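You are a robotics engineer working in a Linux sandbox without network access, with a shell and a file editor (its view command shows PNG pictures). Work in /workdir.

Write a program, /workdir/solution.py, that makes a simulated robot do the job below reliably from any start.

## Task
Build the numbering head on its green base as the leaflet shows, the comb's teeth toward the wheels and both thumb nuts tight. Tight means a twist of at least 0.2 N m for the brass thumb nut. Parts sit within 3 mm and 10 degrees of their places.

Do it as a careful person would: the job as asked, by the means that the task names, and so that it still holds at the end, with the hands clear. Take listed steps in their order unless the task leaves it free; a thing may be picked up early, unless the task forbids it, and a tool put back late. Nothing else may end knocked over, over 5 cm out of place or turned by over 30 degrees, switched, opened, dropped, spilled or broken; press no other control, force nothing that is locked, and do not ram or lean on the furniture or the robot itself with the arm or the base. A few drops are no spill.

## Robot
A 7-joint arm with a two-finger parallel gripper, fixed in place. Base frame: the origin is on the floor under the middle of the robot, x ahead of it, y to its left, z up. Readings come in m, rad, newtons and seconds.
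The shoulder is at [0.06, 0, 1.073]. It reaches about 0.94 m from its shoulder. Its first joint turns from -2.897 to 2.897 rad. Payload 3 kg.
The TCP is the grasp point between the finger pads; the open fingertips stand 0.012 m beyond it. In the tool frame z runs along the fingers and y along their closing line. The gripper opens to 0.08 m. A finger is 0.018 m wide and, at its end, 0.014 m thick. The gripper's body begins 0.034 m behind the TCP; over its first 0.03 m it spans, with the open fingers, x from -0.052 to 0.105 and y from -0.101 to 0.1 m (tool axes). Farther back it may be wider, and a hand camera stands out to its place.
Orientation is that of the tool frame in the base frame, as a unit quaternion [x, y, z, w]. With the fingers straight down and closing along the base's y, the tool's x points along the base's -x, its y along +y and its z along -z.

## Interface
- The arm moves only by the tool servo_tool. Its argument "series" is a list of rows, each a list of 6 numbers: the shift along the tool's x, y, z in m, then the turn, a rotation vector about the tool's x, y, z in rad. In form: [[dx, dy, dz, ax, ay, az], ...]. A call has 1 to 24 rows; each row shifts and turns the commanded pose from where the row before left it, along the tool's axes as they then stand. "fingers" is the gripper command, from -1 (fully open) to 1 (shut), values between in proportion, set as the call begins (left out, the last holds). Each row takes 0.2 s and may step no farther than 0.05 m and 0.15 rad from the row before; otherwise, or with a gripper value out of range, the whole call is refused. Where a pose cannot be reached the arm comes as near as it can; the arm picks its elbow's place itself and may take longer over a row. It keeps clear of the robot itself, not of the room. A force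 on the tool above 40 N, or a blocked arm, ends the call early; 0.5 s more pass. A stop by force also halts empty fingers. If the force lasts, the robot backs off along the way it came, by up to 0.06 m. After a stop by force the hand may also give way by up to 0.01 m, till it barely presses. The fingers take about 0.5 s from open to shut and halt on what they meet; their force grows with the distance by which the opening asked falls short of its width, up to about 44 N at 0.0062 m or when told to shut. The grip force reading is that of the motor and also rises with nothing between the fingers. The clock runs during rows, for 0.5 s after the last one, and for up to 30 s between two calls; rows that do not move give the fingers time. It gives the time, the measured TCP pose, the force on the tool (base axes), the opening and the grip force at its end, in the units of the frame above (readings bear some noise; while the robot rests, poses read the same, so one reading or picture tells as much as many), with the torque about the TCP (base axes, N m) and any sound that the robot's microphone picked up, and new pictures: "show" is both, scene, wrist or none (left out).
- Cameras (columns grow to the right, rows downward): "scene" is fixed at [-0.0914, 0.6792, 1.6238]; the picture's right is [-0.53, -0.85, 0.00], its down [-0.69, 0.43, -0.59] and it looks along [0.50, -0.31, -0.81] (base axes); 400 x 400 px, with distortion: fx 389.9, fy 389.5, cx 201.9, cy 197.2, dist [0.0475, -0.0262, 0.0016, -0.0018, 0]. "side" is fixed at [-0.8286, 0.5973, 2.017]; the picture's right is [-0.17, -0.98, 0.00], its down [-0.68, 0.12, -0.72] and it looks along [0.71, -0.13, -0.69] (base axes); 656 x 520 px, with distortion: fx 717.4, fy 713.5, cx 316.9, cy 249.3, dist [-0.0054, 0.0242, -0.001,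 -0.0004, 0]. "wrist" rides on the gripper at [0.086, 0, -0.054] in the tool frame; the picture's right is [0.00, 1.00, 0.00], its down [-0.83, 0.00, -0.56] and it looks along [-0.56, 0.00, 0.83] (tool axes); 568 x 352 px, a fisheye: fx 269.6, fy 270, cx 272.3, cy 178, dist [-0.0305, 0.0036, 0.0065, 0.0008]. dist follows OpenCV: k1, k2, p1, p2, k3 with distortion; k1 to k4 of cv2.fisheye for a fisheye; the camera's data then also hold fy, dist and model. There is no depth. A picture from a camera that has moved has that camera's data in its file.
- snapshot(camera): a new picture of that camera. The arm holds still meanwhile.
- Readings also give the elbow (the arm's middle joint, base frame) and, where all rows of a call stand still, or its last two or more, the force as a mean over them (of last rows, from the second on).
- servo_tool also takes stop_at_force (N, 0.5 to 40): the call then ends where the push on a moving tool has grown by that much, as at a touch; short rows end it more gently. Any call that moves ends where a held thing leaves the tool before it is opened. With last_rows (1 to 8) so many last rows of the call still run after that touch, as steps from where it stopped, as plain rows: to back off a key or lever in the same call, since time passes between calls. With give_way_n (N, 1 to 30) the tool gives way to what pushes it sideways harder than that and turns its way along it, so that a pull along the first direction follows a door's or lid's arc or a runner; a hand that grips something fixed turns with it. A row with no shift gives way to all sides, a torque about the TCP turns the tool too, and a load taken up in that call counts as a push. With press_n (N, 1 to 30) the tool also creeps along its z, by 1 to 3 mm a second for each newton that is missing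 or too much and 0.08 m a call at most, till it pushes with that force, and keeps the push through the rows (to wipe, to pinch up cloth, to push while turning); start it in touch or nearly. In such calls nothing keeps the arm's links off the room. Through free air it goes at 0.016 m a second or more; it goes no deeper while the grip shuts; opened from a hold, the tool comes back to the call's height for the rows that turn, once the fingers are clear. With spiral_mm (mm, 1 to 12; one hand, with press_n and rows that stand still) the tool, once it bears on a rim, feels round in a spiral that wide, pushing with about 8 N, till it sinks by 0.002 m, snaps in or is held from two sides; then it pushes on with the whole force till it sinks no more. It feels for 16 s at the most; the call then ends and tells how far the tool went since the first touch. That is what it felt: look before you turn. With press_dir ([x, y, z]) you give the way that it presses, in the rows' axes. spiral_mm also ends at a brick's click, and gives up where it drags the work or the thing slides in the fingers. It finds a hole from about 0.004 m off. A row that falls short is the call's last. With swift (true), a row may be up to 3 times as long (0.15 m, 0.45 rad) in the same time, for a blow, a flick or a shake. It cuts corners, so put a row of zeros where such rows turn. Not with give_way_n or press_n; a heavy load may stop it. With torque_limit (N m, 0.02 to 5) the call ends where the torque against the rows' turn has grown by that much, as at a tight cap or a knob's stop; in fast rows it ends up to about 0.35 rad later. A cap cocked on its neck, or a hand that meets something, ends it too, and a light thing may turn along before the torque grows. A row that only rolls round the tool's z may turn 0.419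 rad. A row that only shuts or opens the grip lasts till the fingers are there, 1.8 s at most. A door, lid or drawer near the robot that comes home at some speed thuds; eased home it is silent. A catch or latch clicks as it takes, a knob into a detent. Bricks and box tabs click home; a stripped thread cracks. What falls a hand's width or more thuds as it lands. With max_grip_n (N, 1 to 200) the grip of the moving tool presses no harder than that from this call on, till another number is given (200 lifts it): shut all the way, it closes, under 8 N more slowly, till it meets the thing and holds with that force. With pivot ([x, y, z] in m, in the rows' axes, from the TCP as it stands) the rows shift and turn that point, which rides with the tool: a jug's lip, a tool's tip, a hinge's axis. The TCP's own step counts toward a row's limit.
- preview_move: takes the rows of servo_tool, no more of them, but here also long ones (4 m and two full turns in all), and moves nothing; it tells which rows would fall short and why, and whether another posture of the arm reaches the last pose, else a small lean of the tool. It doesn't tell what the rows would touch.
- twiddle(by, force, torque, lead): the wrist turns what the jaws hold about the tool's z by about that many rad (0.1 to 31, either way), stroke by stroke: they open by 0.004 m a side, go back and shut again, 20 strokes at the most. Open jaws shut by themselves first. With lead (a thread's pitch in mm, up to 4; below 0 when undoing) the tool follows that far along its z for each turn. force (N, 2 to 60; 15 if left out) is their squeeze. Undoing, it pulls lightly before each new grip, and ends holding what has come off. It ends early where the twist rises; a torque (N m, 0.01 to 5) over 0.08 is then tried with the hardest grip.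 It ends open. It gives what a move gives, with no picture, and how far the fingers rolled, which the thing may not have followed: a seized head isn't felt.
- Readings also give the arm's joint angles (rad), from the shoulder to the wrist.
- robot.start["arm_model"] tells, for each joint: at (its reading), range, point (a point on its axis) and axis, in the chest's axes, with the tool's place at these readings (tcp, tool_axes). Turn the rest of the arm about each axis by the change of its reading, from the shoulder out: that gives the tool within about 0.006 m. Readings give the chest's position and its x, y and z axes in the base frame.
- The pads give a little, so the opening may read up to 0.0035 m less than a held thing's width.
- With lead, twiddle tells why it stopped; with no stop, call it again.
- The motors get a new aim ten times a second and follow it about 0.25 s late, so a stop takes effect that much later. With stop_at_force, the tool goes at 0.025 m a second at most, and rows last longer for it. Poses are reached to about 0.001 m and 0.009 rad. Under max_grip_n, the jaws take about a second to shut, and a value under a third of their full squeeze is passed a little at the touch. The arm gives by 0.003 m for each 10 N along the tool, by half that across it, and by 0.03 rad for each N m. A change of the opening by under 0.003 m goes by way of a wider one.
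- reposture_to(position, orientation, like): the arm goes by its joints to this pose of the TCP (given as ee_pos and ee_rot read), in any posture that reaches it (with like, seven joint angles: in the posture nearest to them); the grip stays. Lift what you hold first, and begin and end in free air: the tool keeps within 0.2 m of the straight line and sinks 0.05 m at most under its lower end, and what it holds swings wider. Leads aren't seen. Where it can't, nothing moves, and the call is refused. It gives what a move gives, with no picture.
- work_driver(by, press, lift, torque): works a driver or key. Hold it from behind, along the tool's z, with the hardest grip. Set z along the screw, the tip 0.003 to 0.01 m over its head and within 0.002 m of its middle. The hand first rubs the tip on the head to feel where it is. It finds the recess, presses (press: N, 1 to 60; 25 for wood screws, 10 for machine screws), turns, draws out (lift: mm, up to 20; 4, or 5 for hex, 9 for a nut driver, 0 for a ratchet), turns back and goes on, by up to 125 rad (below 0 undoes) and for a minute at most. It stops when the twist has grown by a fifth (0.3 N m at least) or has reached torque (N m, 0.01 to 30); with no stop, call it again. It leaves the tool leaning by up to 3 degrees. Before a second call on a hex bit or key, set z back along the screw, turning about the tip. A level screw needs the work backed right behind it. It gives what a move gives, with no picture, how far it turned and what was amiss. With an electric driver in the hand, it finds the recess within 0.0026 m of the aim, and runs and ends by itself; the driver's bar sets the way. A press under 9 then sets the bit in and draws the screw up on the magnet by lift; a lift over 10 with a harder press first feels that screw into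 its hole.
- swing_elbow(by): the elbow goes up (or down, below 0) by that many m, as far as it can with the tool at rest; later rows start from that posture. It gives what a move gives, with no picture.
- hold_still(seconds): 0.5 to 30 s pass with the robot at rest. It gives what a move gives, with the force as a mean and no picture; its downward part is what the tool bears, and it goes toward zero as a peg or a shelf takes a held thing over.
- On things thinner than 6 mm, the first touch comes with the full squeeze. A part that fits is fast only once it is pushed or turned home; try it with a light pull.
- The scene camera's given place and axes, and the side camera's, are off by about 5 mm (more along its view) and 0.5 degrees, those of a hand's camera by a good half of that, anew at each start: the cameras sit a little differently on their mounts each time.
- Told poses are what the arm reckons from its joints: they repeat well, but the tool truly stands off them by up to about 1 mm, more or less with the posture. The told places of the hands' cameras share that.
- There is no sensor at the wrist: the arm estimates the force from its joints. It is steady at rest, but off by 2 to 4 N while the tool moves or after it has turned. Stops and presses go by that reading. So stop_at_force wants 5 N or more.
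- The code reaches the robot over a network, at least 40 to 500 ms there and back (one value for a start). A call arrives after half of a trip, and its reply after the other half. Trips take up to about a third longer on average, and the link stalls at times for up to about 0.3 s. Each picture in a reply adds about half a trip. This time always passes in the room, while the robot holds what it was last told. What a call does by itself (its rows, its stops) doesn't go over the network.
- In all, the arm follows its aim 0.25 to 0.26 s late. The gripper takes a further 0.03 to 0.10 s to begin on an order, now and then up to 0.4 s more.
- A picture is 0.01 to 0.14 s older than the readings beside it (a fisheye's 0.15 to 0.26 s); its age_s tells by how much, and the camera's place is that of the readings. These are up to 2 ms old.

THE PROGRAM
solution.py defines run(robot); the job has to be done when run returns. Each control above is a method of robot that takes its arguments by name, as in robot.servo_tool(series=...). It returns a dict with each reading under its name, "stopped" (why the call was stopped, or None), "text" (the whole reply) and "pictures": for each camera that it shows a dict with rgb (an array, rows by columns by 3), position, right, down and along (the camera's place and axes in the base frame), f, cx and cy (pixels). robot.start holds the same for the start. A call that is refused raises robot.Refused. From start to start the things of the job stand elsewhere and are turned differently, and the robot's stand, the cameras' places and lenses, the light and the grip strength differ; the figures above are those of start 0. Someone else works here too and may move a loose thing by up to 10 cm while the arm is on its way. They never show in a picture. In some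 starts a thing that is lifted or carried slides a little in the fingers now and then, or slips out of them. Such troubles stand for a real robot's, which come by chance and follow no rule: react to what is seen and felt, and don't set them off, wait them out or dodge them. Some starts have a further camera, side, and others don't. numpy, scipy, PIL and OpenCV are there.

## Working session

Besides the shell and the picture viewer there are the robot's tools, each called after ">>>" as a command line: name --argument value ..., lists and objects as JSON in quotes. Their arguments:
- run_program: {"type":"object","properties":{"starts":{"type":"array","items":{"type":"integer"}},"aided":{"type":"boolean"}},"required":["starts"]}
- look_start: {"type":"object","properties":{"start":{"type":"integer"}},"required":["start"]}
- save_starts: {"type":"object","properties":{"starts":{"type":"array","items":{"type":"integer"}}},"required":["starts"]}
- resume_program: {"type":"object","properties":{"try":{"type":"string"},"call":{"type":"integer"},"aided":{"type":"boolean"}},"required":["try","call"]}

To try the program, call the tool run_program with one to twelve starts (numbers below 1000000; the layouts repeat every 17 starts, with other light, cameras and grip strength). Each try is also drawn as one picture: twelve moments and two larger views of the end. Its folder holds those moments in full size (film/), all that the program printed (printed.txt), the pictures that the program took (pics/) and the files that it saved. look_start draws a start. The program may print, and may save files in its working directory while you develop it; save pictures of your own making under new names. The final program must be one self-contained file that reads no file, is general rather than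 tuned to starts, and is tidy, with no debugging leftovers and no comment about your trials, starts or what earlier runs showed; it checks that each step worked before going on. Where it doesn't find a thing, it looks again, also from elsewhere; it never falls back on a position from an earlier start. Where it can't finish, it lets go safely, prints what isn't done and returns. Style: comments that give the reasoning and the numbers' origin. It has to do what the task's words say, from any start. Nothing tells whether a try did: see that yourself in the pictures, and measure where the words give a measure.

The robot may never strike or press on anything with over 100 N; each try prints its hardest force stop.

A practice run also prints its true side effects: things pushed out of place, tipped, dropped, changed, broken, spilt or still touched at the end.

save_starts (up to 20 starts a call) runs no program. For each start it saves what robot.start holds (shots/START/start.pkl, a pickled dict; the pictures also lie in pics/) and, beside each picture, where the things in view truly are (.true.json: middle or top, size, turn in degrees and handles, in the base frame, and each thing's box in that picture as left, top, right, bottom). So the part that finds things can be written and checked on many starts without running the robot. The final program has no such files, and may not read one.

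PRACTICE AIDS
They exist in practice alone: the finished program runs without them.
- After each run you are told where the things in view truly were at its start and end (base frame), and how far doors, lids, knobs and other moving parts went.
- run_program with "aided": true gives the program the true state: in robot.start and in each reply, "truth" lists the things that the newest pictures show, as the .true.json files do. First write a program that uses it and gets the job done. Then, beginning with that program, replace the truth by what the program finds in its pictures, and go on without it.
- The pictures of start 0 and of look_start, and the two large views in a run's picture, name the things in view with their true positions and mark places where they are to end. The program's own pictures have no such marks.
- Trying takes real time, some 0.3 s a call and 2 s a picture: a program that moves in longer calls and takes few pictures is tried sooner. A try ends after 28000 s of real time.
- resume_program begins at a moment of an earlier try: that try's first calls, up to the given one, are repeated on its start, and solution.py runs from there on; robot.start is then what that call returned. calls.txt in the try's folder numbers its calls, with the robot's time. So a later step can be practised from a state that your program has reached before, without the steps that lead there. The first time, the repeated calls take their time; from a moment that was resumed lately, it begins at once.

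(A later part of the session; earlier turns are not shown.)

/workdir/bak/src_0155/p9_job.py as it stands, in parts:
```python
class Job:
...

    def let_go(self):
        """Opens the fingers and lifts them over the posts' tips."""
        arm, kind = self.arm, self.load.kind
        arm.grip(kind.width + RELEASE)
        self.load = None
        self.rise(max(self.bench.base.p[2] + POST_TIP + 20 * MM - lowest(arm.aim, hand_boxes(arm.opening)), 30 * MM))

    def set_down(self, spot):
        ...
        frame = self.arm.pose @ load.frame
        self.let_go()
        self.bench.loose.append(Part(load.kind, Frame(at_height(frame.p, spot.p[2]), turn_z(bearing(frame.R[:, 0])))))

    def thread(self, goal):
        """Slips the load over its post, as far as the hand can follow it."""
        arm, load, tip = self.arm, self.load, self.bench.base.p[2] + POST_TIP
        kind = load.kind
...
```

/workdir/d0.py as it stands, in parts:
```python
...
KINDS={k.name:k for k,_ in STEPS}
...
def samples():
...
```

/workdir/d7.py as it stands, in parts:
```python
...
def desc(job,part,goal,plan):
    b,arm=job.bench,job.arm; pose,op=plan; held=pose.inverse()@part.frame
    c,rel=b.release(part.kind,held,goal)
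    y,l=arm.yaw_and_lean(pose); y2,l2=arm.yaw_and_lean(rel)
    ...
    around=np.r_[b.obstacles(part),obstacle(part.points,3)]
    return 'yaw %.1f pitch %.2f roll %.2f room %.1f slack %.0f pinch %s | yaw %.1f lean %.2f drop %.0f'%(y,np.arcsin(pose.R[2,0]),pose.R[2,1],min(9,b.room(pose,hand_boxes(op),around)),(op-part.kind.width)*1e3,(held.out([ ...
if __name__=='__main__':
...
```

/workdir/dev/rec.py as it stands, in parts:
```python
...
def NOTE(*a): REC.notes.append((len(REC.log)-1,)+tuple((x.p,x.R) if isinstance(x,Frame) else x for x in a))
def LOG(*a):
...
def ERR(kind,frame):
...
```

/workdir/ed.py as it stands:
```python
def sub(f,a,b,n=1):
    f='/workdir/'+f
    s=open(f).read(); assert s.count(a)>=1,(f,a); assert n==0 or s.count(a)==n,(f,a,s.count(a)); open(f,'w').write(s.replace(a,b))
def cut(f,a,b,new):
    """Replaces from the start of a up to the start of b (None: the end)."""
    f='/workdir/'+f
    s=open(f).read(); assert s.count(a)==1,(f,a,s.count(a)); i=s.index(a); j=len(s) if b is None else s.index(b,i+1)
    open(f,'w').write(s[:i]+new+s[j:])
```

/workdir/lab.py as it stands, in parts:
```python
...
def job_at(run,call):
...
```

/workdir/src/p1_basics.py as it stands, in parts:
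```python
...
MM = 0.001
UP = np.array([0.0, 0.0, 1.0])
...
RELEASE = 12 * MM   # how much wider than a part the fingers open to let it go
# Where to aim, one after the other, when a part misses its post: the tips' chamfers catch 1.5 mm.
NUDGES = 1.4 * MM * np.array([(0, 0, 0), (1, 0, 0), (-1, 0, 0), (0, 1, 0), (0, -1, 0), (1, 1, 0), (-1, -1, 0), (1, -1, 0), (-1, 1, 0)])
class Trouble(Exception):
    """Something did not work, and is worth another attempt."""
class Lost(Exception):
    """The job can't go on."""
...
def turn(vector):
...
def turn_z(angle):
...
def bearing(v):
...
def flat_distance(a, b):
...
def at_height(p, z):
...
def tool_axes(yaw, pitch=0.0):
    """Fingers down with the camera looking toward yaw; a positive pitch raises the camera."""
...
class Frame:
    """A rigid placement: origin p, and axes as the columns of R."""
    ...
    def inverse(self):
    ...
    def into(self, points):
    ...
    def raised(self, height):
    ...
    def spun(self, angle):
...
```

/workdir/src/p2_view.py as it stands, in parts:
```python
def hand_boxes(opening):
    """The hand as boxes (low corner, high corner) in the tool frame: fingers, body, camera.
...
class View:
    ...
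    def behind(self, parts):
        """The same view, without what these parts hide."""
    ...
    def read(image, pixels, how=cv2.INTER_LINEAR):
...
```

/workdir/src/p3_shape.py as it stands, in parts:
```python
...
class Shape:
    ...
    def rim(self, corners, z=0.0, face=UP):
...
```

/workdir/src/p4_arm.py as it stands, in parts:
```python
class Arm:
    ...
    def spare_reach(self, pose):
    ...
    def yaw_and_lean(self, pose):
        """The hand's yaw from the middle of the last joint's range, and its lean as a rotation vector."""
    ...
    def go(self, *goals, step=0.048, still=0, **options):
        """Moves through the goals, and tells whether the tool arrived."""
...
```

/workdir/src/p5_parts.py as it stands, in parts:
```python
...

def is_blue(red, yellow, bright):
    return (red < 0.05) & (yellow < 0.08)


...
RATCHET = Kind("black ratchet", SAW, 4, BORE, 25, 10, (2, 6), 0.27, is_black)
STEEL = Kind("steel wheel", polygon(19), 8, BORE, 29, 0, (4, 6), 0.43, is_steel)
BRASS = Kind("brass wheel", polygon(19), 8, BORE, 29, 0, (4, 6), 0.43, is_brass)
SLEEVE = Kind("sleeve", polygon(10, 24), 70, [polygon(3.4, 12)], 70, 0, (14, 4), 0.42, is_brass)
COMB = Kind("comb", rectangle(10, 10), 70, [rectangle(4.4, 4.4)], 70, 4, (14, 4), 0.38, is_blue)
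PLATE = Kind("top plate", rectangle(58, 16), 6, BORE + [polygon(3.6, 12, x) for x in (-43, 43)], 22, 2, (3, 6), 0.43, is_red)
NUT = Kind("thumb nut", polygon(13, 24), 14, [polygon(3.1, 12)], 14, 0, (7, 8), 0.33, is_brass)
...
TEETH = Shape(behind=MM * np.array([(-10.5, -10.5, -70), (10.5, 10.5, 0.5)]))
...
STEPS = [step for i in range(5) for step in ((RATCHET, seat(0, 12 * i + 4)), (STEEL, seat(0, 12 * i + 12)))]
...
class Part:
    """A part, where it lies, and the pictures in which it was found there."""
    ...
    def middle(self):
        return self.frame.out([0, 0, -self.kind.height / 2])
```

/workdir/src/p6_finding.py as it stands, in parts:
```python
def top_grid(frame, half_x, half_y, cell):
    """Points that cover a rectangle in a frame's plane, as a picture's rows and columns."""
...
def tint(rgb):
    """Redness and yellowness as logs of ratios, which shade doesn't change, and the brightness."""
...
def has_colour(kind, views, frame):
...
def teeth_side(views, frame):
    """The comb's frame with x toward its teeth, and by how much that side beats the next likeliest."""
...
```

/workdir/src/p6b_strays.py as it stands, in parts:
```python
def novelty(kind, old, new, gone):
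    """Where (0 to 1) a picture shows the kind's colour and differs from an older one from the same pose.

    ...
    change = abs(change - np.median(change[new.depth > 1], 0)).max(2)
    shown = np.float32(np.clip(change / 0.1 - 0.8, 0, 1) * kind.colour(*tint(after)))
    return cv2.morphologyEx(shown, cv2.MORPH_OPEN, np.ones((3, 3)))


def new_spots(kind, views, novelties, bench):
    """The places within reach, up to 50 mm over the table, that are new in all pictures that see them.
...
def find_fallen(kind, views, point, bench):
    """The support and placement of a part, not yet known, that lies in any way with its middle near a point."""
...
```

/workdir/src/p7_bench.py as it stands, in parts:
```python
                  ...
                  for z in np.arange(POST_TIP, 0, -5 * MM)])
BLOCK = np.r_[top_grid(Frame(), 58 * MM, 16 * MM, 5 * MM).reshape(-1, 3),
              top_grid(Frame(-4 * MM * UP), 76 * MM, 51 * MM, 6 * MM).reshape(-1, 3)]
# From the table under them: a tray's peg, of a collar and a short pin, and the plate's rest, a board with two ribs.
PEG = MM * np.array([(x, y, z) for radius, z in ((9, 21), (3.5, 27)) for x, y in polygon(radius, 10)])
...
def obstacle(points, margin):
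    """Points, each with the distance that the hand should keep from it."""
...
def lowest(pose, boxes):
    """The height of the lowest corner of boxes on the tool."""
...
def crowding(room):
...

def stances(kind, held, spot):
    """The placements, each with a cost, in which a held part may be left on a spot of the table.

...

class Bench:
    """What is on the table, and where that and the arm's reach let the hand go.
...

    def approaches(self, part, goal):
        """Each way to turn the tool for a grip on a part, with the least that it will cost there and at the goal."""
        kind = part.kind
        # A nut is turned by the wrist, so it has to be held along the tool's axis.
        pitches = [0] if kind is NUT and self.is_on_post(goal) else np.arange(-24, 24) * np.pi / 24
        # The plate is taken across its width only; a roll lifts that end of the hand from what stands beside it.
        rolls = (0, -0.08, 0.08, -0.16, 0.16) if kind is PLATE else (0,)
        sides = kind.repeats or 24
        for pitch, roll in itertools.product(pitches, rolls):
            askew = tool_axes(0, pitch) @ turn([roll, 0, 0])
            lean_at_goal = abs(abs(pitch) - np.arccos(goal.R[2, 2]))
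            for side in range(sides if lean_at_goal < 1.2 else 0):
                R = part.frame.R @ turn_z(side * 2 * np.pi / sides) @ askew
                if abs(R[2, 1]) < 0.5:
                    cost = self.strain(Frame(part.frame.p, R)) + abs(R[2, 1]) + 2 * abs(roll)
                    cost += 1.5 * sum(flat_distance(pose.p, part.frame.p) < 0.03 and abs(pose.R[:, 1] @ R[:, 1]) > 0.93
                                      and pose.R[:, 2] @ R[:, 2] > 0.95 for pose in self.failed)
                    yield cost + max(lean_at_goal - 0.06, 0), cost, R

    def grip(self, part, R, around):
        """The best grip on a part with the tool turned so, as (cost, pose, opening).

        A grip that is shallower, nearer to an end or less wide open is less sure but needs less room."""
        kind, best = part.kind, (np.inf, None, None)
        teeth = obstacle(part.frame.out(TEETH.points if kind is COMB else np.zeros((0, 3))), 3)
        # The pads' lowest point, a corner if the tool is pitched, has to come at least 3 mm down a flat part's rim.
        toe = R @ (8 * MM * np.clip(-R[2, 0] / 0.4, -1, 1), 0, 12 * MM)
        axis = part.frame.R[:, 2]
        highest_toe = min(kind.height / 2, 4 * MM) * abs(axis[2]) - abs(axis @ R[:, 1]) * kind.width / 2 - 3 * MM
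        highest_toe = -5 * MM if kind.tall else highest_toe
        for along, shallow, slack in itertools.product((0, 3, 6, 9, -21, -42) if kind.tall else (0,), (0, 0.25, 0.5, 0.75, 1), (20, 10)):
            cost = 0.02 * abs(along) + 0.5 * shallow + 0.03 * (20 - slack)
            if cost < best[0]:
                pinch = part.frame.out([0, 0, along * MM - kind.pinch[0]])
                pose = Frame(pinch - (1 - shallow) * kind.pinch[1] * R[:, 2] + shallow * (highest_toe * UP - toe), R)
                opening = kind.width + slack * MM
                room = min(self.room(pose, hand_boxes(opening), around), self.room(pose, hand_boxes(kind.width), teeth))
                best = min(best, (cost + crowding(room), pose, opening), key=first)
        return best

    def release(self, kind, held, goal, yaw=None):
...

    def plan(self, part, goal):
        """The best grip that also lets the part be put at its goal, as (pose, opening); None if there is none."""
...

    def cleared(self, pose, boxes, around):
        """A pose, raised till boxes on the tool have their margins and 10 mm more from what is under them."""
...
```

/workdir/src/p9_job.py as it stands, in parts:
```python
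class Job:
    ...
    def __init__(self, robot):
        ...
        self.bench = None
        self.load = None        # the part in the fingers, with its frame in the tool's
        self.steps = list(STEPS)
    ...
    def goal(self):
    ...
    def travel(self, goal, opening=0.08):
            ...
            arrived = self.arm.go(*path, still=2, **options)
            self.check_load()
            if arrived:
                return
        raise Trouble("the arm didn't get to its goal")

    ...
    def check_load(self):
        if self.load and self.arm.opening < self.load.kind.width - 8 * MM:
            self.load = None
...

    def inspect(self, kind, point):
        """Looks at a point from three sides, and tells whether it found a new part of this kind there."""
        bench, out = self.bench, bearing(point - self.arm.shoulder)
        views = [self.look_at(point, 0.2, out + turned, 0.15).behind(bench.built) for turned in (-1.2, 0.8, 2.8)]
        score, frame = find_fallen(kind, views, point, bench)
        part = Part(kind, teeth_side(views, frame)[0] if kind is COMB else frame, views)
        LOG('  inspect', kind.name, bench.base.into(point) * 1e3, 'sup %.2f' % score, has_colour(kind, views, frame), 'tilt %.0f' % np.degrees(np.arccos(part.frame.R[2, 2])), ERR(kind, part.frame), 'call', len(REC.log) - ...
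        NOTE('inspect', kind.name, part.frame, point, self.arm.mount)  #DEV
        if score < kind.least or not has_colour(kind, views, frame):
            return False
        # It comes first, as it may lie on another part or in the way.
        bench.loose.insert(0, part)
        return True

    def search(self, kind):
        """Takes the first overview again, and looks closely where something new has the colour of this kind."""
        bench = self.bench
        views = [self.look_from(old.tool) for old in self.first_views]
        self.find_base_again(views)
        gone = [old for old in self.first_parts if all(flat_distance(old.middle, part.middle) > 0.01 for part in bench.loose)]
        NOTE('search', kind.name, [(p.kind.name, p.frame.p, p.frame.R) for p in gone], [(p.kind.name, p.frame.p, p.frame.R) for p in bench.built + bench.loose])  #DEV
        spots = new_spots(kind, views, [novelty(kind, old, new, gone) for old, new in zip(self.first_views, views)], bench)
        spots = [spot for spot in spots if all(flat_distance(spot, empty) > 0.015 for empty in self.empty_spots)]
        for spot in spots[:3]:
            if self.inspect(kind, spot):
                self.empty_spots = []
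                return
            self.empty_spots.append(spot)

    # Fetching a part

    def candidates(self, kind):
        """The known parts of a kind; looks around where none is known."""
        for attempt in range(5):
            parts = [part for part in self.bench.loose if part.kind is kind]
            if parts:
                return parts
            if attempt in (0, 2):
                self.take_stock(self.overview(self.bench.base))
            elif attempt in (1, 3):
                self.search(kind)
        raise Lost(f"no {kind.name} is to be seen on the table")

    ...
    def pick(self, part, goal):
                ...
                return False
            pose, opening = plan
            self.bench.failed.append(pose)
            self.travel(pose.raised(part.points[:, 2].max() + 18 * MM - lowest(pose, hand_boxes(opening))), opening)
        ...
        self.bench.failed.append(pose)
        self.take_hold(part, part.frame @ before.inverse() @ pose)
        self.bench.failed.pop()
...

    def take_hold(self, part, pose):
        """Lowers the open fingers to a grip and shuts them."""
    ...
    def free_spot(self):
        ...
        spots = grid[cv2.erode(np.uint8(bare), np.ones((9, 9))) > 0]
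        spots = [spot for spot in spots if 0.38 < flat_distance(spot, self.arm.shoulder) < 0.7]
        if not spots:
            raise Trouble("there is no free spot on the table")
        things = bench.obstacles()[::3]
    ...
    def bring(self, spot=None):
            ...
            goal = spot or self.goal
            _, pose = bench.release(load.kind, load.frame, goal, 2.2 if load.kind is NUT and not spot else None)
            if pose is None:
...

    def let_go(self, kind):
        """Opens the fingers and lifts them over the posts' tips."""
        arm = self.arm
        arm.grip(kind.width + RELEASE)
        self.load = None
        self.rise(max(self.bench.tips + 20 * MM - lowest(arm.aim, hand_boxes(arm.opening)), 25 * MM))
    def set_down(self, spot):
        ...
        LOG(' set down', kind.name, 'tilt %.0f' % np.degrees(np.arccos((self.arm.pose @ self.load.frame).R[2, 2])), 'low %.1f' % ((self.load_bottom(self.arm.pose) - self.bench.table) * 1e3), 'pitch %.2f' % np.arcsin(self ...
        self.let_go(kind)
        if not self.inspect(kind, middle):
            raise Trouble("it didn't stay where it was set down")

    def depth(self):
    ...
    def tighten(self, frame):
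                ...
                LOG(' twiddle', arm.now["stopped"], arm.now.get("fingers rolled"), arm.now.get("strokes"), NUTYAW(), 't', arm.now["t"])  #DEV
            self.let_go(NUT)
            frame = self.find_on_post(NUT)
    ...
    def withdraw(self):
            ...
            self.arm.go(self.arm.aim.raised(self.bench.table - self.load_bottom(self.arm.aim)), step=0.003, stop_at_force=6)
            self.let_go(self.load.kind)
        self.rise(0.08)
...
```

```bash
cd /workdir; cp -r src bak/src_0430; cat > e20.py <<'E'
from ed import *
f='src/p5_parts.py'
sub(f,'''def is_blue(red''','''def is_wood(red, yellow, bright):
    """Wood is two thirds as red as it is yellow, in any light; brass is yellower."""
    return (yellow > 0.15) & (abs(yellow - 1.5 * red) < 0.17)


def is_blue(red''')
sub(f,'''        return self.frame.out([0, 0, -self.kind.height / 2])
''','''        return self.frame.out([0, 0, -self.kind.height / 2])


class Load(Part):
    """A part in the fingers, with its frame in the tool's and its width between the pads."""

    def __init__(self, kind, frame, width):
        super().__init__(kind, frame)
        self.width = width
''')
f='src/p6b_strays.py'
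sub(f,"* kind.colour(*tint(after)))","* (kind.colour(*tint(after)) & ~is_wood(*tint(after))))")
f='src/p7_bench.py'
cut(f,"BLOCK = np.r_[top_grid","# From the table under them",'''BLOCK = MM * np.array([(x, y, z) for half_x, half_y, z in ((58, 16, 0), (76, 51, -4))
                       for x in np.linspace(-half_x, half_x, 27) for y in np.linspace(-half_y, half_y, half_y // 3 + 1)])
''')
cut(f,"def stances(kind, held, spot):","class Bench:",'''def stances(load, spot):
    """The placements, each with a cost, in which a load may be left on a spot of the table.

    The spot's axes tell which way is up. A part may be let go a little aslant, as it rights itself."""
    closing = np.pi / 2 - bearing(load.frame.R[1])
    for yaw, slant, spin in itertools.product(np.arange(24) * np.pi / 12, (0, -0.06, 0.06), (closing, closing + np.pi, 0)):
        R = turn_z(yaw) @ turn([0, slant, 0]) @ spot.R @ turn_z(spin)
        body = load.kind.body @ R.T
        yield 5 * abs(slant), Frame(spot.p - at_height(body.mean(0), body[:, 2].min()), R)


def holds(part, R, firm):
    """Where the pads may meet a part with the tool turned so, as (cost, point, width).

    A tall part is held near its top, best of all; if it needn't be firm, also end to end or over the comb's teeth."""
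    kind = part.kind
    toward_teeth, _, end_to_end = abs(R[:, 1] @ part.frame.R) > 0.9
    if end_to_end:
        return [(0.03 * abs(aside), part.middle + aside * MM * R[:, 0], kind.height) for aside in (0, -7, 7)]
    found = []
    # The last two places lie half way between two teeth, so that a pad bears on both.
    for along in (0, 3, 6, 9, -23.5, -47.5) if kind.tall else (0,):
        teeth = 12 * MM * (kind is COMB and toward_teeth and along < 0 and not firm)
        found.append((0.02 * abs(along), part.frame.out([teeth / 2, 0, along * MM - kind.pinch[0]]), kind.width + teeth))
    return found


''')
cut(f,"    def approaches(self, part, goal):","    def cleared(",'''    def approaches(self, part, goal):
        """Each way to turn the tool for a grip on a part, with the least that it will cost there and at the goal."""
        kind, tilt = part.kind, np.arccos(np.clip(goal.R[2, 2], -1, 1))
        # A nut is turned by the wrist, so it has to be held along the tool's axis.
        pitches = [0] if kind is NUT and self.is_on_post(goal) else np.arange(-24, 24) * np.pi / 24
        # The plate is taken across its width only; a roll lifts that end of the hand from what stands beside it.
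        rolls = (0, -0.08, 0.08, -0.16, 0.16) if kind is PLATE else (0,)
        sides = [turn_z(side) for side in np.linspace(0, 2 * np.pi, kind.repeats or 24, endpoint=False)]
        ends = [turn([side * np.pi / 2, 0, 0]) for side in (-1, 1) if kind.tall and tilt > 1]
        for pitch, roll in itertools.product(pitches, rolls):
            askew = tool_axes(0, pitch) @ turn([roll, 0, 0])
            lean_at_goal = abs(abs(pitch) - tilt)
            ways = [(side, 2 * abs(roll), lean_at_goal) for side in sides if lean_at_goal < 1.2] + [(end, 0.3, 0) for end in ends]
            for side, cost, later in ways:
                R = part.frame.R @ side @ askew
                if abs(R[2, 1]) < 0.5:
                    cost += self.strain(Frame(part.frame.p, R)) + abs(R[2, 1])
                    cost += 1.5 * sum(flat_distance(pose.p, part.frame.p) < 0.03 and abs(pose.R[:, 1] @ R[:, 1]) > 0.93
                                      and pose.R[:, 2] @ R[:, 2] > 0.95 for pose in self.failed)
                    yield cost + max(later - 0.06, 0), cost, R

    def grip(self, part, R, around, firm):
        """The best grip on a part with the tool turned so, as (cost, pose, width, opening).

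        A grip that is shallower, nearer to an end or less wide open is less sure but needs less room."""
        kind, best = part.kind, (np.inf, None, None, None)
        teeth = obstacle(part.frame.out(TEETH.points if kind is COMB else np.zeros((0, 3))), 3)
        # The pads' lowest point, a corner if the tool is pitched, has to come at least 3 mm down a flat part's rim.
        toe = R @ (8 * MM * np.clip(-R[2, 0] / 0.4, -1, 1), 0, 12 * MM)
        axis = part.frame.R[:, 2]
        highest_toe = min(kind.height / 2, 4 * MM) * abs(axis[2]) - abs(axis @ R[:, 1]) * kind.width / 2 - 3 * MM
        highest_toe = -5 * MM if kind.tall else highest_toe
        for (cost, pinch, width), shallow, slack in itertools.product(holds(part, R, firm), (0, 0.25, 0.5, 0.75, 1), (20, 10)):
            cost += 0.5 * shallow + 0.03 * (20 - slack)
            opening = width + slack * MM
            if cost < best[0] and opening < 0.081:
                pose = Frame(pinch - (1 - shallow) * kind.pinch[1] * R[:, 2] + shallow * (highest_toe * UP - toe), R)
                room = self.room(pose, hand_boxes(opening), around)
                if width == kind.width:
                    room = min(room, self.room(pose, hand_boxes(width), teeth))
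                best = min(best, (cost + crowding(room), pose, width, opening), key=first)
        return best

    def release(self, load, goal, yaw=None):
        """The best pose to let a load go at its goal, as (cost, pose).

        Where the hand doesn't fit there, it lets go as little higher as it can; on a post, that guides the part."""
        if self.is_on_post(goal):
            turns = {COMB: 1, PLATE: 2}.get(load.kind, 24)
            places = [(0, goal.spun(i * 2 * np.pi / turns)) for i in range(turns)]
            most, dear = np.clip(self.tips - 6 * MM - goal.p[2] + load.kind.height, 0, 60 * MM), 10
        else:
            places, most, dear = stances(load, goal), 10 * MM, 100
        poses = [(cost, place @ load.frame.inverse()) for cost, place in places]
        poses = sorted(((cost + self.strain(pose, yaw), pose) for cost, pose in poses), key=first)
        boxes = np.r_[hand_boxes(load.width - 2 * MM), hand_boxes(load.width + RELEASE)]
        around, best = self.obstacles(), (np.inf, None)
        for drop, (strain, pose) in itertools.product(np.arange(0, most + 0.1 * MM, 2 * MM), poses):
            cost = strain + dear * drop
            if cost < best[0]:
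                best = min(best, (cost + crowding(self.room(pose.raised(drop), boxes, around)), pose.raised(drop)), key=first)
        return best

    def plan(self, part, goal):
        """The best grip that also lets the part be put at its goal, as (pose, load, opening); None if there is none."""
        around = np.r_[self.obstacles(part), obstacle(part.points, 3)]
        best, releases = (np.inf, None), {}
        for least, cost, R in sorted(self.approaches(part, goal), key=first):
            if least >= best[0]:
                break
            extra, pose, width, opening = self.grip(part, R, around, self.is_on_post(goal))
            if least + extra < best[0]:
                load = Load(part.kind, pose.inverse() @ part.frame, width)
                # From whichever side a round part is taken, it goes on alike.
                way = tuple(np.round(np.r_[load.frame.p, load.frame.R[:, 2], load.frame.R[:, 0] * part.kind.flat_sides], 4))
                if way not in releases:
                    releases[way] = self.release(load, goal)[0]
                best = min(best, (cost + extra + releases[way], (pose, load, opening)), key=first)
        return best[1]

''')
f='src/p9_job.py'
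sub(f,"self.load = None        # the part in the fingers, with its frame in the tool's","self.load = None")
sub(f,"self.arm.opening < self.load.kind.width - 8 * MM","self.arm.opening < self.load.width - 8 * MM")
cut(f,"    def inspect(self, kind, point):","    def plan(self, part, goal):",'''    def inspect(self, kind, point):
        """Looks at a point from three sides; gives the support of the likeliest new part of this kind there, and the part."""
        bench, out = self.bench, bearing(point - self.arm.shoulder)
        views = [self.look_at(point, 0.2, out + turned, 0.15).behind(bench.built) for turned in (-1.2, 0.8, 2.8)]
        score, frame = find_fallen(kind, views, point, bench)
        part = Part(kind, teeth_side(views, frame)[0] if kind is COMB else frame, views)
        LOG('  inspect', kind.name, bench.base.into(point) * 1e3, 'sup %.2f' % score, has_colour(kind, views, frame), 'tilt %.0f' % np.degrees(np.arccos(part.frame.R[2, 2])), ERR(kind, part.frame), 'call', len(REC.log) - 1)  #DEV
        NOTE('inspect', kind.name, part.frame, point, self.arm.mount)  #DEV
        # Aslant, metal mirrors what is beside it, so a wrong colour only tells against a part.
        return score - 0.15 * (not has_colour(kind, views, frame)), part

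    def search(self, kind):
        """Takes the first overview again, and looks closely where something new has the colour of this kind."""
        bench = self.bench
        views = [self.look_from(old.tool) for old in self.first_views]
        self.find_base_again(views)
        gone = [old for old in self.first_parts if all(flat_distance(old.middle, part.middle) > 0.01 for part in bench.loose)]
        NOTE('search', kind.name, [(p.kind.name, p.frame.p, p.frame.R) for p in gone], [(p.kind.name, p.frame.p, p.frame.R) for p in bench.built + bench.loose])  #DEV
        spots = new_spots(kind, views, [novelty(kind, old, new, gone) for old, new in zip(self.first_views, views)], bench)
        best = kind.least, None
        for spot in [spot for spot in spots if all(flat_distance(spot, empty) > 0.015 for empty in self.empty_spots)][:3]:
            score, part = self.inspect(kind, spot)
            if score < kind.least:
                self.empty_spots.append(spot)
            best = max(best, (score, part), key=first)
            if score > kind.least + 0.12:
                break
        if best[1]:
            # It comes first, as it may lie on another part or in the way.
            bench.loose.insert(0, best[1])

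    # Fetching a part

    def next_part(self, kind):
        """The first known part of a kind; looks around where none is known."""
        for attempt in range(6):
            for part in self.bench.loose:
                if part.kind is kind:
                    return part
            if attempt in (1, 3):
                self.take_stock(self.overview(self.bench.base))
            elif attempt < 5:
                self.search(kind)
        raise Lost(f"no {kind.name} is to be seen on the table")

    def fetch(self, kind):
        """Takes a part so that it can go to its goal, if need be after putting it or a neighbour elsewhere."""
        for _ in range(6):
            part = self.next_part(kind)
            if self.pick(part, self.goal):
                return
            if not self.rearrange(part):
                break
        self.bench.loose = [other for other in self.bench.loose if other is not part]
        raise Trouble("no grip on it is within reach and clear of other things")

    def rearrange(self, part):
        """Puts a part on a free spot for a better grip: upright, else half way to that, else as it lies.
        Failing that, it clears a tall neighbour out of the hand's way. False if none of this can be done."""
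        place, tilt = self.free_spot(), np.arccos(part.frame.R[2, 2])
        moves = [(part, Frame(place, R)) for R in [np.eye(3)] + [turn([0, np.pi / 2, 0])] * int(tilt > 0.8) + [part.frame.R]]
        moves += [(other, Frame(self.free_spot(part), other.frame.R)) for other in self.bench.loose
                  if other.kind.tall and 0 < flat_distance(other.middle, part.middle) < HAND_SPAN]
        for moved, spot in moves:
            if self.pick(moved, spot):
                self.set_down(spot)
                self.bench.loose.sort(key=lambda other: other is not part)
                return True
        return False

''')
sub(f,"pose, opening = plan\n","pose, load, opening = plan\n")
sub(f,"self.take_hold(part, part.frame @ before.inverse() @ pose)","self.take_hold(part.frame, load)")
cut(f,"    def take_hold(self, part, pose):","        bench = self.bench\n        grid = top_grid(Frame(at_height",'''    def take_hold(self, frame, load):
        """Lowers the open fingers to a part, slowly at the end, and shuts them to hold it as planned."""
        arm, kind, pose = self.arm, load.kind, frame @ load.frame.inverse()
        # Where the fingertips hardly get down a thin rim, they go on till they are at what it lies on.
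        if not kind.tall and lowest(pose, hand_boxes(0)) > frame.out([0, 0, -kind.pinch[0]])[2] - 2 * MM:
            pose = pose.raised(-1.2 * MM)
        LOG(' pick', kind.name, 'yaw %.2f pitch %.2f roll %.2f spare %.0f' % (arm.yaw_and_lean(pose)[0], np.arcsin(pose.R[2, 0]), pose.R[2, 1], arm.spare_reach(pose) * 1e3), 'open', arm.opening, 'pinch', pose.into(frame.out([0, 0, -kind.pinch[0]])) * 1e3, 'call', len(REC.log) - 1)  #DEV
        heights = arm.aim.p[2] - pose.p[2] - 5 * MM, 4 * MM, 2 * MM, MM, 0
        arm.go(*map(pose.raised, heights), step=0.005, stop_at_force=9)
        if np.linalg.norm(arm.pose.p - pose.p) > 3 * MM:
            raise Trouble("the fingers met something on the way down")
        arm.grip(0)
        if not load.width - 6 * MM < arm.opening < load.width + 3 * MM:
            raise Trouble("the fingers didn't close on it")
        # Along their closing line the fingers centre it; otherwise it stays where it lay.
        load.frame = (arm.pose.inverse() @ frame).moved((pose.into(arm.pose.p) * (0, 1, 0)))
        self.load = load

    def free_spot(self, away_from=None):
        """A point on the bare table, well within reach and as far from everything as can be."""
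''')
sub(f,'''        spots = [spot for spot in spots if 0.38 < flat_distance(spot, self.arm.shoulder) < 0.7]
''','''        spots = [spot for spot in spots if 0.38 < flat_distance(spot, self.arm.shoulder) < 0.7
                 and (away_from is None or flat_distance(spot, away_from.middle) > HAND_SPAN)]
''')
sub(f,"bench.release(load.kind, load.frame, goal, 2.2","bench.release(load, goal, 2.2")
sub(f,'''    def let_go(self, kind):
        """Opens the fingers and lifts them over the posts' tips."""
        arm = self.arm
        arm.grip(kind.width + RELEASE)
''','''    def let_go(self):
        """Opens the fingers and lifts them over the posts' tips."""
        arm = self.arm
        arm.grip((self.load or NUT).width + RELEASE)
''')
sub(f,'''        self.let_go(kind)
        if not self.inspect(kind, middle):
            raise Trouble("it didn't stay where it was set down")
''','''        self.let_go()
        score, part = self.inspect(kind, middle)
        if score < kind.least:
            raise Trouble(f"the {kind.name} didn't stay where it was set down")
        self.bench.loose.insert(0, part)
''')
sub(f,"self.let_go(NUT)","self.let_go()")
sub(f,"self.let_go(kind)","self.let_go()")
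sub(f,"self.let_go(self.load.kind)","self.let_go()")
sub(f,'''        self.check_load()
        known = sum(''','''        self.check_load()
        if self.load and (self.load.kind is not kind or self.load.width != kind.width):
            self.set_down(Frame(self.free_spot(), (arm.pose @ self.load.frame).R))
        known = sum(''')
sub('src/p1_basics.py',"# Where to aim, one after","HAND_SPAN = 0.2     # how far from its fingers a leaning hand needs room\n# Where to aim, one after")
E
python3 e20.py && python3 build.py dev; sed -i 's/pose,op=plan; held=pose.inverse()@part.frame/pose,load,op=plan; held=load.frame/; s/b.release(part.kind,held,goal)/b.release(load,goal)/; s/(op-part.kind.width)\*1e3/(op-load.width)*1e3/' d7.py; python3 d7.py 018_start136 | tail -8
```

```text
1707 lines
   10 l wheel yaw -0.4 pitch 0.00 roll 0.00 room 1.7 slack 20 pinch [0 6] | yaw -0.3 lean 0.00 drop 4 0.1s
   11 s wheel yaw -0.8 pitch 0.00 roll 0.00 room 3.3 slack 20 pinch [0 6] | yaw -0.3 lean 0.00 drop 6 0.1s
   12 sleeve yaw -0.8 pitch 0.00 roll 0.00 room 3.3 slack 20 pinch [0 4] | yaw -1.8 lean 0.00 drop 0 0.2s
   13 comb yaw 1.4 pitch 0.52 roll 0.00 room 2.1 slack 20 pinch [-5 12] | yaw -0.9 lean 0.52 drop 18 0.4s
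   14 p plate yaw -2.2 pitch 0.00 roll 0.08 room 1.0 slack 20 pinch [0 6] | yaw 0.8 lean 0.08 drop 6 0.1s
   15 umb nut yaw -0.7 pitch 0.00 roll 0.00 room 1.1 slack 20 pinch [0 8] | yaw -0.7 lean 0.00 drop 0 0.0s
   16 umb nut yaw -0.6 pitch 0.00 roll 0.00 room 1.0 slack 20 pinch [0 8] | yaw -0.9 lean 0.00 drop 0 0.0s
   T 7.8
```

```bash
cd /workdir; cat > e21.py <<'E'
from ed import *
f='src/p9_job.py'
sub(f,'''        load.frame = (arm.pose.inverse() @ frame).moved((pose.into(arm.pose.p) * (0, 1, 0)))
        self.load = load
''','''        held = arm.pose.inverse() @ frame
        self.load = Load(kind, held.moved([0, load.frame.p[1] - held.p[1], 0]), load.width)
''')
sub(f,'''                self.bench.loose.sort(key=lambda other: other is not part)
''','')
cut(f,"        for attempt in range(6):\n            for part in self.bench.loose","        raise Lost(f\"no {kind","""        for attempt in range(5):
            for part in self.bench.loose:
                if part.kind is kind:
                    return part
            if attempt in (0, 2):
                self.take_stock(self.overview(self.bench.base))
            elif attempt in (1, 3):
                self.search(kind)
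""")
sub(f,'''        self.bench.loose = [other for other in self.bench.loose if other is not part]
''','''        # It may be a false find, so the search goes on elsewhere.
        self.bench.loose = [other for other in self.bench.loose if other is not part]
        self.empty_spots.append(part.middle)
''')
f='src/p7_bench.py'
sub(f,'''                pose = Frame(pinch - (1 - shallow) * kind.pinch[1] * R[:, 2] + shallow * (highest_toe * UP - toe), R)
''','''                offset = shallow * (highest_toe * UP - toe) @ R - (1 - shallow) * kind.pinch[1] * UP
                pose = Frame(pinch + R @ (offset * (1, 0, 1)), R)
''')
E
python3 e21.py; cat > r6.py <<'E'
exec(open('/workdir/d0.py').read()); exec(open('/workdir/d7.py').read().split("if __name__")[0].split('\n',1)[1])
from multiprocessing import Pool
def setup(run,kind,frame,origin=None):
    log,notes=load(run); c=[n[0] for n in notes if n[1]=='state'][0]
    job,log,notes=job_at(run,c); b=job.bench
    if run<'018': b.note_rests(job.views)
    n={RATCHET:4,STEEL:5,BRASS:10,SLEEVE:11,COMB:12,PLATE:13,NUT:14}[kind]
    b.built=[]
    for k,p in STEPS[:n+1]:
        b.loose.remove([q for q in b.loose if q.kind is k][0]); b.built.append(Part(k,b.base@p))
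    b.built.pop(); job.steps=STEPS[n:]
    part=Part(kind,frame); b.loose.insert(0,part)
    return job,part
def verdict(job,part):
    b=job.bench
    def tr(part,goal):
        p=job.plan(part,goal); return p and desc(job,part,goal,p)+' w%.0f'%(p[1].width*1e3)
    d=tr(part,job.goal)
    if d: return 'direct '+d
    place=job.free_spot(); tilt=np.arccos(part.frame.R[2,2])
    for nm,R in [('upright',np.eye(3))]+[('side',turn([0,np.pi/2,0]))]*int(tilt>0.8)+[('asis',part.frame.R)]:
        d=tr(part,Frame(place,R))
        if d: return nm+' '+d
    keep=b.loose; b.loose=[o for o in keep if not(o.kind.tall and 0<flat_distance(o.middle,part.middle)<HAND_SPAN)]
    if len(keep)>len(b.loose):
        d=tr(part,Frame(place,part.frame.R))
        if d: return 'blocker '+d
    return 'NONE'
def one(a):
    i,run,name,f=a; kind=KINDS[name]; job,part=setup(run,kind,Frame(*f)); t0=time.process_time(); v=verdict(job,part)
    return '%s %s %s %s tilt %.0f: %s %.0fs'%(i,run[9:],name[-7:],(job.bench.base.into(part.middle)*1e3).round().astype(int),np.degrees(np.arccos(part.frame.R[2,2])),v,time.process_time()-t0)
if __name__=='__main__':
    F=pickle.load(open('fallen.pkl','rb')); S=list(samples())
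    A=[(i,S[i]['run'],S[i]['kind'].name,F[i]) for i in sorted(F)]
    for run in ('018_start136','018_start142','018_start146','018_start151'):
        for n in load(run)[1]:
            if n[1]=='inspect': A.append(('c%d'%n[0],run,n[2],n[3]))
    with Pool(4) as p:
        for r in p.imap(one,A): print(r[:150])
E
nproc; python3 -c "
import pickle; F=pickle.load(open('/workdir/fallen.pkl','rb')); print(type(F), list(F.items())[:1] if isinstance(F,dict) else F[:1])"; OMP_NUM_THREADS=1 timeout 560 python3 r6.py
```

```text
2
<class 'dict'> [(0, (array([0.35106856, 0.61039312, 0.75067185]), array([[ 0.92136444,  0.26986469, -0.27975101],
       [ 0.26779851,  0.08093123,  0.96006984],
       [ 0.28172954, -0.95949111,  0.0022978 ]]), 0.581051613687281))]multiprocessing.pool.RemoteTraceback: 
"""
Traceback (most recent call last):
  File "/workdir/r6.py", line 30, in one
    i,run,name,f=a; kind=KINDS[name]; job,part=setup(run,kind,Frame(*f)); t0=time.process_time(); v=verdict(job,part)
                                                              ~~~~~^^^^
TypeError: Frame.__init__() takes from 1 to 3 positional arguments but 4 were given
"""

The above exception was the direct cause of the following exception:

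Traceback (most recent call last):
  File "/workdir/r6.py", line 39, in <module>
    for r in p.imap(one,A): print(r[:150])
             ~~~~~~^^^^^^^
TypeError: Frame.__init__() takes from 1 to 3 positional arguments but 4 were given
```

```bash
cd /workdir; sed -i 's/Frame(\*f)); t0/Frame(*f[:2])); t0/; s/Pool(4)/Pool(2)/' r6.py; OMP_NUM_THREADS=1 timeout 570 python3 r6.py > o0.txt; cut -c1-140 o0.txt
```

```text
0 107 sleeve [ 33 -75 -19] tilt 90: NONE 24s
1 107 umb nut [-196   -4   -9] tilt 2: direct yaw -0.7 pitch -0.04 roll -0.00 room 3.3 slack 20 pinch [0 8] | yaw -1.0 lean 0.00 drop 0 w26 
2 107 l wheel [115  47 -25] tilt 0: direct yaw 0.0 pitch 0.00 roll -0.01 room 1.4 slack 20 pinch [ 0 11] | yaw -0.6 lean 0.00 drop 12 w38 1s
3 111 sleeve [ 159 -104    7] tilt 0: direct yaw -0.8 pitch 0.00 roll -0.00 room 3.3 slack 20 pinch [0 4] | yaw -0.1 lean 0.00 drop 0 w20 0s
4 111 comb [-32 -76  -5] tilt 66: side yaw 2.0 pitch -0.42 roll 0.02 room 3.3 slack 20 pinch [4 7] | yaw -0.8 lean 0.00 drop 0 w20 3s
5 111 umb nut [-126   -4  -22] tilt 1: direct yaw 0.4 pitch -0.02 roll -0.02 room 1.2 slack 20 pinch [0 8] | yaw -0.6 lean 0.00 drop 0 w26 0
6 111 ratchet [-103   92  -14] tilt 1: direct yaw -0.5 pitch 0.02 roll -0.01 room 1.0 slack 20 pinch [ 0 11] | yaw -0.5 lean 0.00 drop 18 w2
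7 111 s wheel [155  50   3] tilt 4: direct yaw -0.7 pitch -0.02 roll 0.07 room 2.8 slack 20 pinch [0 6] | yaw -0.7 lean 0.00 drop 6 w38 0s
8 111 ratchet [-221  139  -15] tilt 179: side yaw -0.6 pitch -0.63 roll -0.00 room 0.3 slack 20 pinch [ 7 11] | yaw 0.2 lean 0.92 drop 2 w29
9 111 l wheel [166  99  -7] tilt 21: direct yaw -0.7 pitch 0.11 roll 0.02 room 1.0 slack 20 pinch [0 6] | yaw -0.4 lean 0.26 drop 26 w38 1s
10 111 umb nut [-115  -31  -22] tilt 1: direct yaw 0.6 pitch 0.01 roll -0.02 room 1.2 slack 20 pinch [0 8] | yaw -0.6 lean 0.00 drop 0 w26 0
11 115 sleeve [ 44 222 -19] tilt 90: direct yaw 0.7 pitch 0.78 roll -0.04 room 1.3 slack 20 pinch [-4  8] | yaw -0.1 lean 0.79 drop 0 w20 1s
12 115 comb [115 -88 -19] tilt 90: side yaw -0.4 pitch 0.00 roll 0.00 room 0.9 slack 20 pinch [23  4] | yaw -0.9 lean 0.00 drop 2 w32 1s
13 115 p plate [-53 -38  -2] tilt 1: NONE 2s
14 115 umb nut [-60  25   4] tilt 7: upright yaw -0.6 pitch -0.77 roll -0.04 room 1.5 slack 20 pinch [ 7 12] | yaw -0.8 lean 0.59 drop 2 w26
15 115 ratchet [-14  79 -27] tilt 2: direct yaw -0.7 pitch -0.04 roll 0.02 room 0.5 slack 20 pinch [ 1 11] | yaw -0.3 lean 0.00 drop 18 w29 
16 115 s wheel [0 0 5] tilt 1: NONE 10s
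17 115 ratchet [-133  111  -26] tilt 3: direct yaw -2.2 pitch -0.06 roll -0.01 room 0.6 slack 20 pinch [ 1 11] | yaw -0.4 lean 0.00 drop 18 
18 115 l wheel [22 25  6] tilt 25: NONE 9s
19 115 umb nut [-376   85  -21] tilt 179: side yaw 1.0 pitch -0.51 roll 0.02 room 1.3 slack 20 pinch [ 4 10] | yaw 0.5 lean 0.99 drop 8 w26 
20 115 ratchet [-94  59 -27] tilt 2: direct yaw 0.2 pitch -0.03 roll 0.01 room 0.5 slack 20 pinch [ 1 11] | yaw -0.2 lean 0.00 drop 18 w29 1
21 116 sleeve [103 -93 -19] tilt 90: side yaw 1.3 pitch -0.00 roll -0.09 room 1.1 slack 20 pinch [-47   7] | yaw -0.9 lean 0.00 drop 0 w20 6
22 116 comb [ 69 -70  -5] tilt 68: side yaw -0.6 pitch 0.39 roll 0.24 room 1.0 slack 20 pinch [21  6] | yaw -0.9 lean 0.00 drop 0 w20 2s
23 116 p plate [-94 -32 -27] tilt 1: NONE 4s
24 116 ratchet [-58 104 -27] tilt 177: asis yaw 1.0 pitch 0.06 roll 0.00 room 0.5 slack 20 pinch [-1 11] | yaw -0.8 lean 0.06 drop 2 w29 1s
25 116 s wheel [200  56  -1] tilt 25: direct yaw -2.2 pitch 0.44 roll -0.05 room 2.7 slack 20 pinch [0 6] | yaw -0.6 lean 0.00 drop 6 w38 0s
26 116 ratchet [-238   89  -15] tilt 3: direct yaw 0.7 pitch 0.06 roll -0.00 room 0.7 slack 10 pinch [-1 11] | yaw -0.6 lean 0.00 drop 18 w2
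27 116 l wheel [175 106  -6] tilt 2: direct yaw -0.9 pitch -0.04 roll -0.00 room 1.9 slack 20 pinch [0 6] | yaw -0.6 lean 0.00 drop 18 w38 0
28 116 umb nut [ 22 -52   2] tilt 160: asis yaw 2.0 pitch -0.48 roll 0.01 room 3.3 slack 20 pinch [ 4 10] | yaw -0.7 lean 0.48 drop 0 w26 3s
29 118 sleeve [ 249 -110  -19] tilt 90: side yaw -1.8 pitch -0.13 roll 0.12 room 0.4 slack 20 pinch [2 7] | yaw -0.7 lean 0.13 drop 0 w20 7s
30 118 comb [ 415 -206  -19] tilt 90: direct yaw 2.0 pitch 0.79 roll -0.02 room 1.4 slack 20 pinch [-4  8] | yaw 0.7 lean 0.79 drop 60 w20 0
31 118 l wheel [190  86  -6] tilt 6: direct yaw -0.9 pitch -0.11 roll 0.00 room 2.3 slack 20 pinch [0 6] | yaw -0.3 lean 0.00 drop 18 w38 1s
32 118 ratchet [-158   25  -27] tilt 178: asis yaw -1.9 pitch -0.03 roll 0.02 room 0.3 slack 20 pinch [ 1 11] | yaw -0.7 lean 0.04 drop 2 w2
33 119 sleeve [ 75  95 -19] tilt 90: direct yaw 0.2 pitch 0.52 roll 0.02 room 1.2 slack 20 pinch [ 4 11] | yaw 0.1 lean 1.05 drop 0 w20 1smultiprocessing.pool.RemoteTraceback: 
"""
Traceback (most recent call last):
  File "/workdir/r6.py", line 30, in one
    i,run,name,f=a; kind=KINDS[name]; job,part=setup(run,kind,Frame(*f[:2])); t0=time.process_time(); v=verdict(job,part)
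                                               ~~~~~^^^^^^^^^^^^^^^^^^^^^^^^
  File "/workdir/r6.py", line 10, in setup
    b.loose.remove([q for q in b.loose if q.kind is k][0]); b.built.append(Part(k,b.base@p))
                   ~~~~~~~~~~~~~~~~~~~~~~~~~~~~~~~~~~~^^^
IndexError: list index out of range
"""

The above exception was the direct cause of the following exception:

Traceback (most recent call last):
  File "/workdir/r6.py", line 39, in <module>
    for r in p.imap(one,A): print(r[:150])
             ~~~~~~^^^^^^^
IndexError: list index out of range
```

```bash
cd /workdir; python3 - <<'E'
from ed import *
sub('r6.py',"b.loose.remove([q for q in b.loose if q.kind is k][0]); b.built","[b.loose.remove(q) for q in [q for q in b.loose if q.kind is k][:1]]; b.built")
sub('r6.py',"    with Pool(2)","    if len(sys.argv)>1: A=[a for a in A if eval(sys.argv[1],{'i':a[0]})]\n    with Pool(2)")
E
OMP_NUM_THREADS=1 timeout 570 python3 r6.py "type(i)==str or i>33" > o1.txt; cut -c1-130 o1.txt | grep -v "direct yaw.*room [1-9]"
```

```text
34 119 comb [ 298 -150  -19] tilt 90: side yaw -2.1 pitch 0.00 roll -0.03 room 1.0 slack 20 pinch [9 5] | yaw -0.8 lean 0.00 drop 
35 119 p plate [ -1 -46  -3] tilt 0: NONE 3s
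37 123 comb [  56 -124  -19] tilt 90: side yaw -1.4 pitch 0.00 roll -0.01 room 1.0 slack 20 pinch [0 4] | yaw -0.8 lean 0.00 drop 
38 123 p plate [-134 -104  -23] tilt 14: NONE 2s
39 123 ratchet [-184  108  -15] tilt 1: direct yaw -0.6 pitch 0.01 roll -0.02 room 0.8 slack 20 pinch [ 0 11] | yaw -0.3 lean 0.00
42 123 ratchet [-123   56  -27] tilt 176: NONE 1s
44 129 sleeve [ 152 -127  -19] tilt 90: side yaw -0.2 pitch -0.27 roll -0.02 room 0.4 slack 20 pinch [-20  12] | yaw -0.7 lean 0.2
45 129 comb [107 -54 -19] tilt 90: side yaw -1.3 pitch 0.00 roll -0.02 room 1.0 slack 20 pinch [47  5] | yaw -0.7 lean 0.00 drop 0
46 129 p plate [-89 -34  -8] tilt 19: direct yaw 0.7 pitch -0.46 roll 0.11 room 0.9 slack 20 pinch [ 7 11] | yaw 0.7 lean 0.15 dro
48 129 ratchet [-16  40  -3] tilt 1: NONE 4s
c45 136 ratchet [-35  22   1] tilt 19: NONE 3s
c85 136 l wheel [19 23  4] tilt 19: blocker yaw 2.0 pitch 0.98 roll -0.00 room 0.4 slack 20 pinch [-9 12] | yaw -0.8 lean 0.33 dro
c124 136 ratchet [-72  29  -4] tilt 2: NONE 4s
c220 136 comb [ 144 -163  -15] tilt 90: NONE 2s
c115 142 l wheel [ 139 -188  -12] tilt 117: NONE 3s
c149 142 ratchet [-198   75  -15] tilt 1: direct yaw -2.3 pitch 0.02 roll 0.02 room 0.6 slack 20 pinch [ 0 11] | yaw -0.3 lean 0.0
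c190 142 sleeve [264  22 -19] tilt 90: NONE 21s
c197 142 sleeve [ 117 -105  -19] tilt 90: side yaw -0.8 pitch -0.00 roll -0.00 room 0.9 slack 20 pinch [0 4] | yaw -0.8 lean 0.00 
c329 142 umb nut [-207 -132  -16] tilt 104: side yaw 0.3 pitch -0.14 roll 0.25 room 0.6 slack 20 pinch [ 2 10] | yaw -0.9 lean 0.3
c336 142 umb nut [247   5 -19] tilt 16: NONE 3s
c371 142 umb nut [-255 -103  -14] tilt 113: side yaw 0.4 pitch 0.01 roll 0.24 room 1.0 slack 20 pinch [0 9] | yaw -0.9 lean 0.39 d
c378 142 umb nut [-206 -134  -14] tilt 89: side yaw 0.3 pitch -0.39 roll 0.26 room 1.1 slack 20 pinch [6 9] | yaw -0.9 lean 0.39 d
c385 142 umb nut [-46  35   2] tilt 2: upright yaw -0.8 pitch -0.68 roll -0.00 room 1.4 slack 20 pinch [ 6 12] | yaw -0.9 lean 0.5
c119 146 ratchet [-124  157  -10] tilt 22: direct yaw -0.5 pitch 0.49 roll -0.13 room 0.7 slack 20 pinch [-7 11] | yaw -1.6 lean 0
c160 146 sleeve [  -4 -111  -19] tilt 90: side yaw -0.8 pitch 0.39 roll -0.01 room 1.1 slack 10 pinch [-8  5] | yaw -0.7 lean 0.05
c45 151 ratchet [-152    3  -27] tilt 178: asis yaw 0.6 pitch 0.04 roll -0.01 room 0.4 slack 20 pinch [-1 11] | yaw -0.8 lean 0.04
c126 151 ratchet [-91  48 -27] tilt 3: NONE 3s
c143 151 ratchet [-91  48 -27] tilt 4: direct yaw 0.1 pitch -0.07 roll -0.01 room 0.3 slack 20 pinch [ 1 11] | yaw -0.2 lean 0.00 
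c187 151 sleeve [213 109 -19] tilt 90: NONE 24s
```

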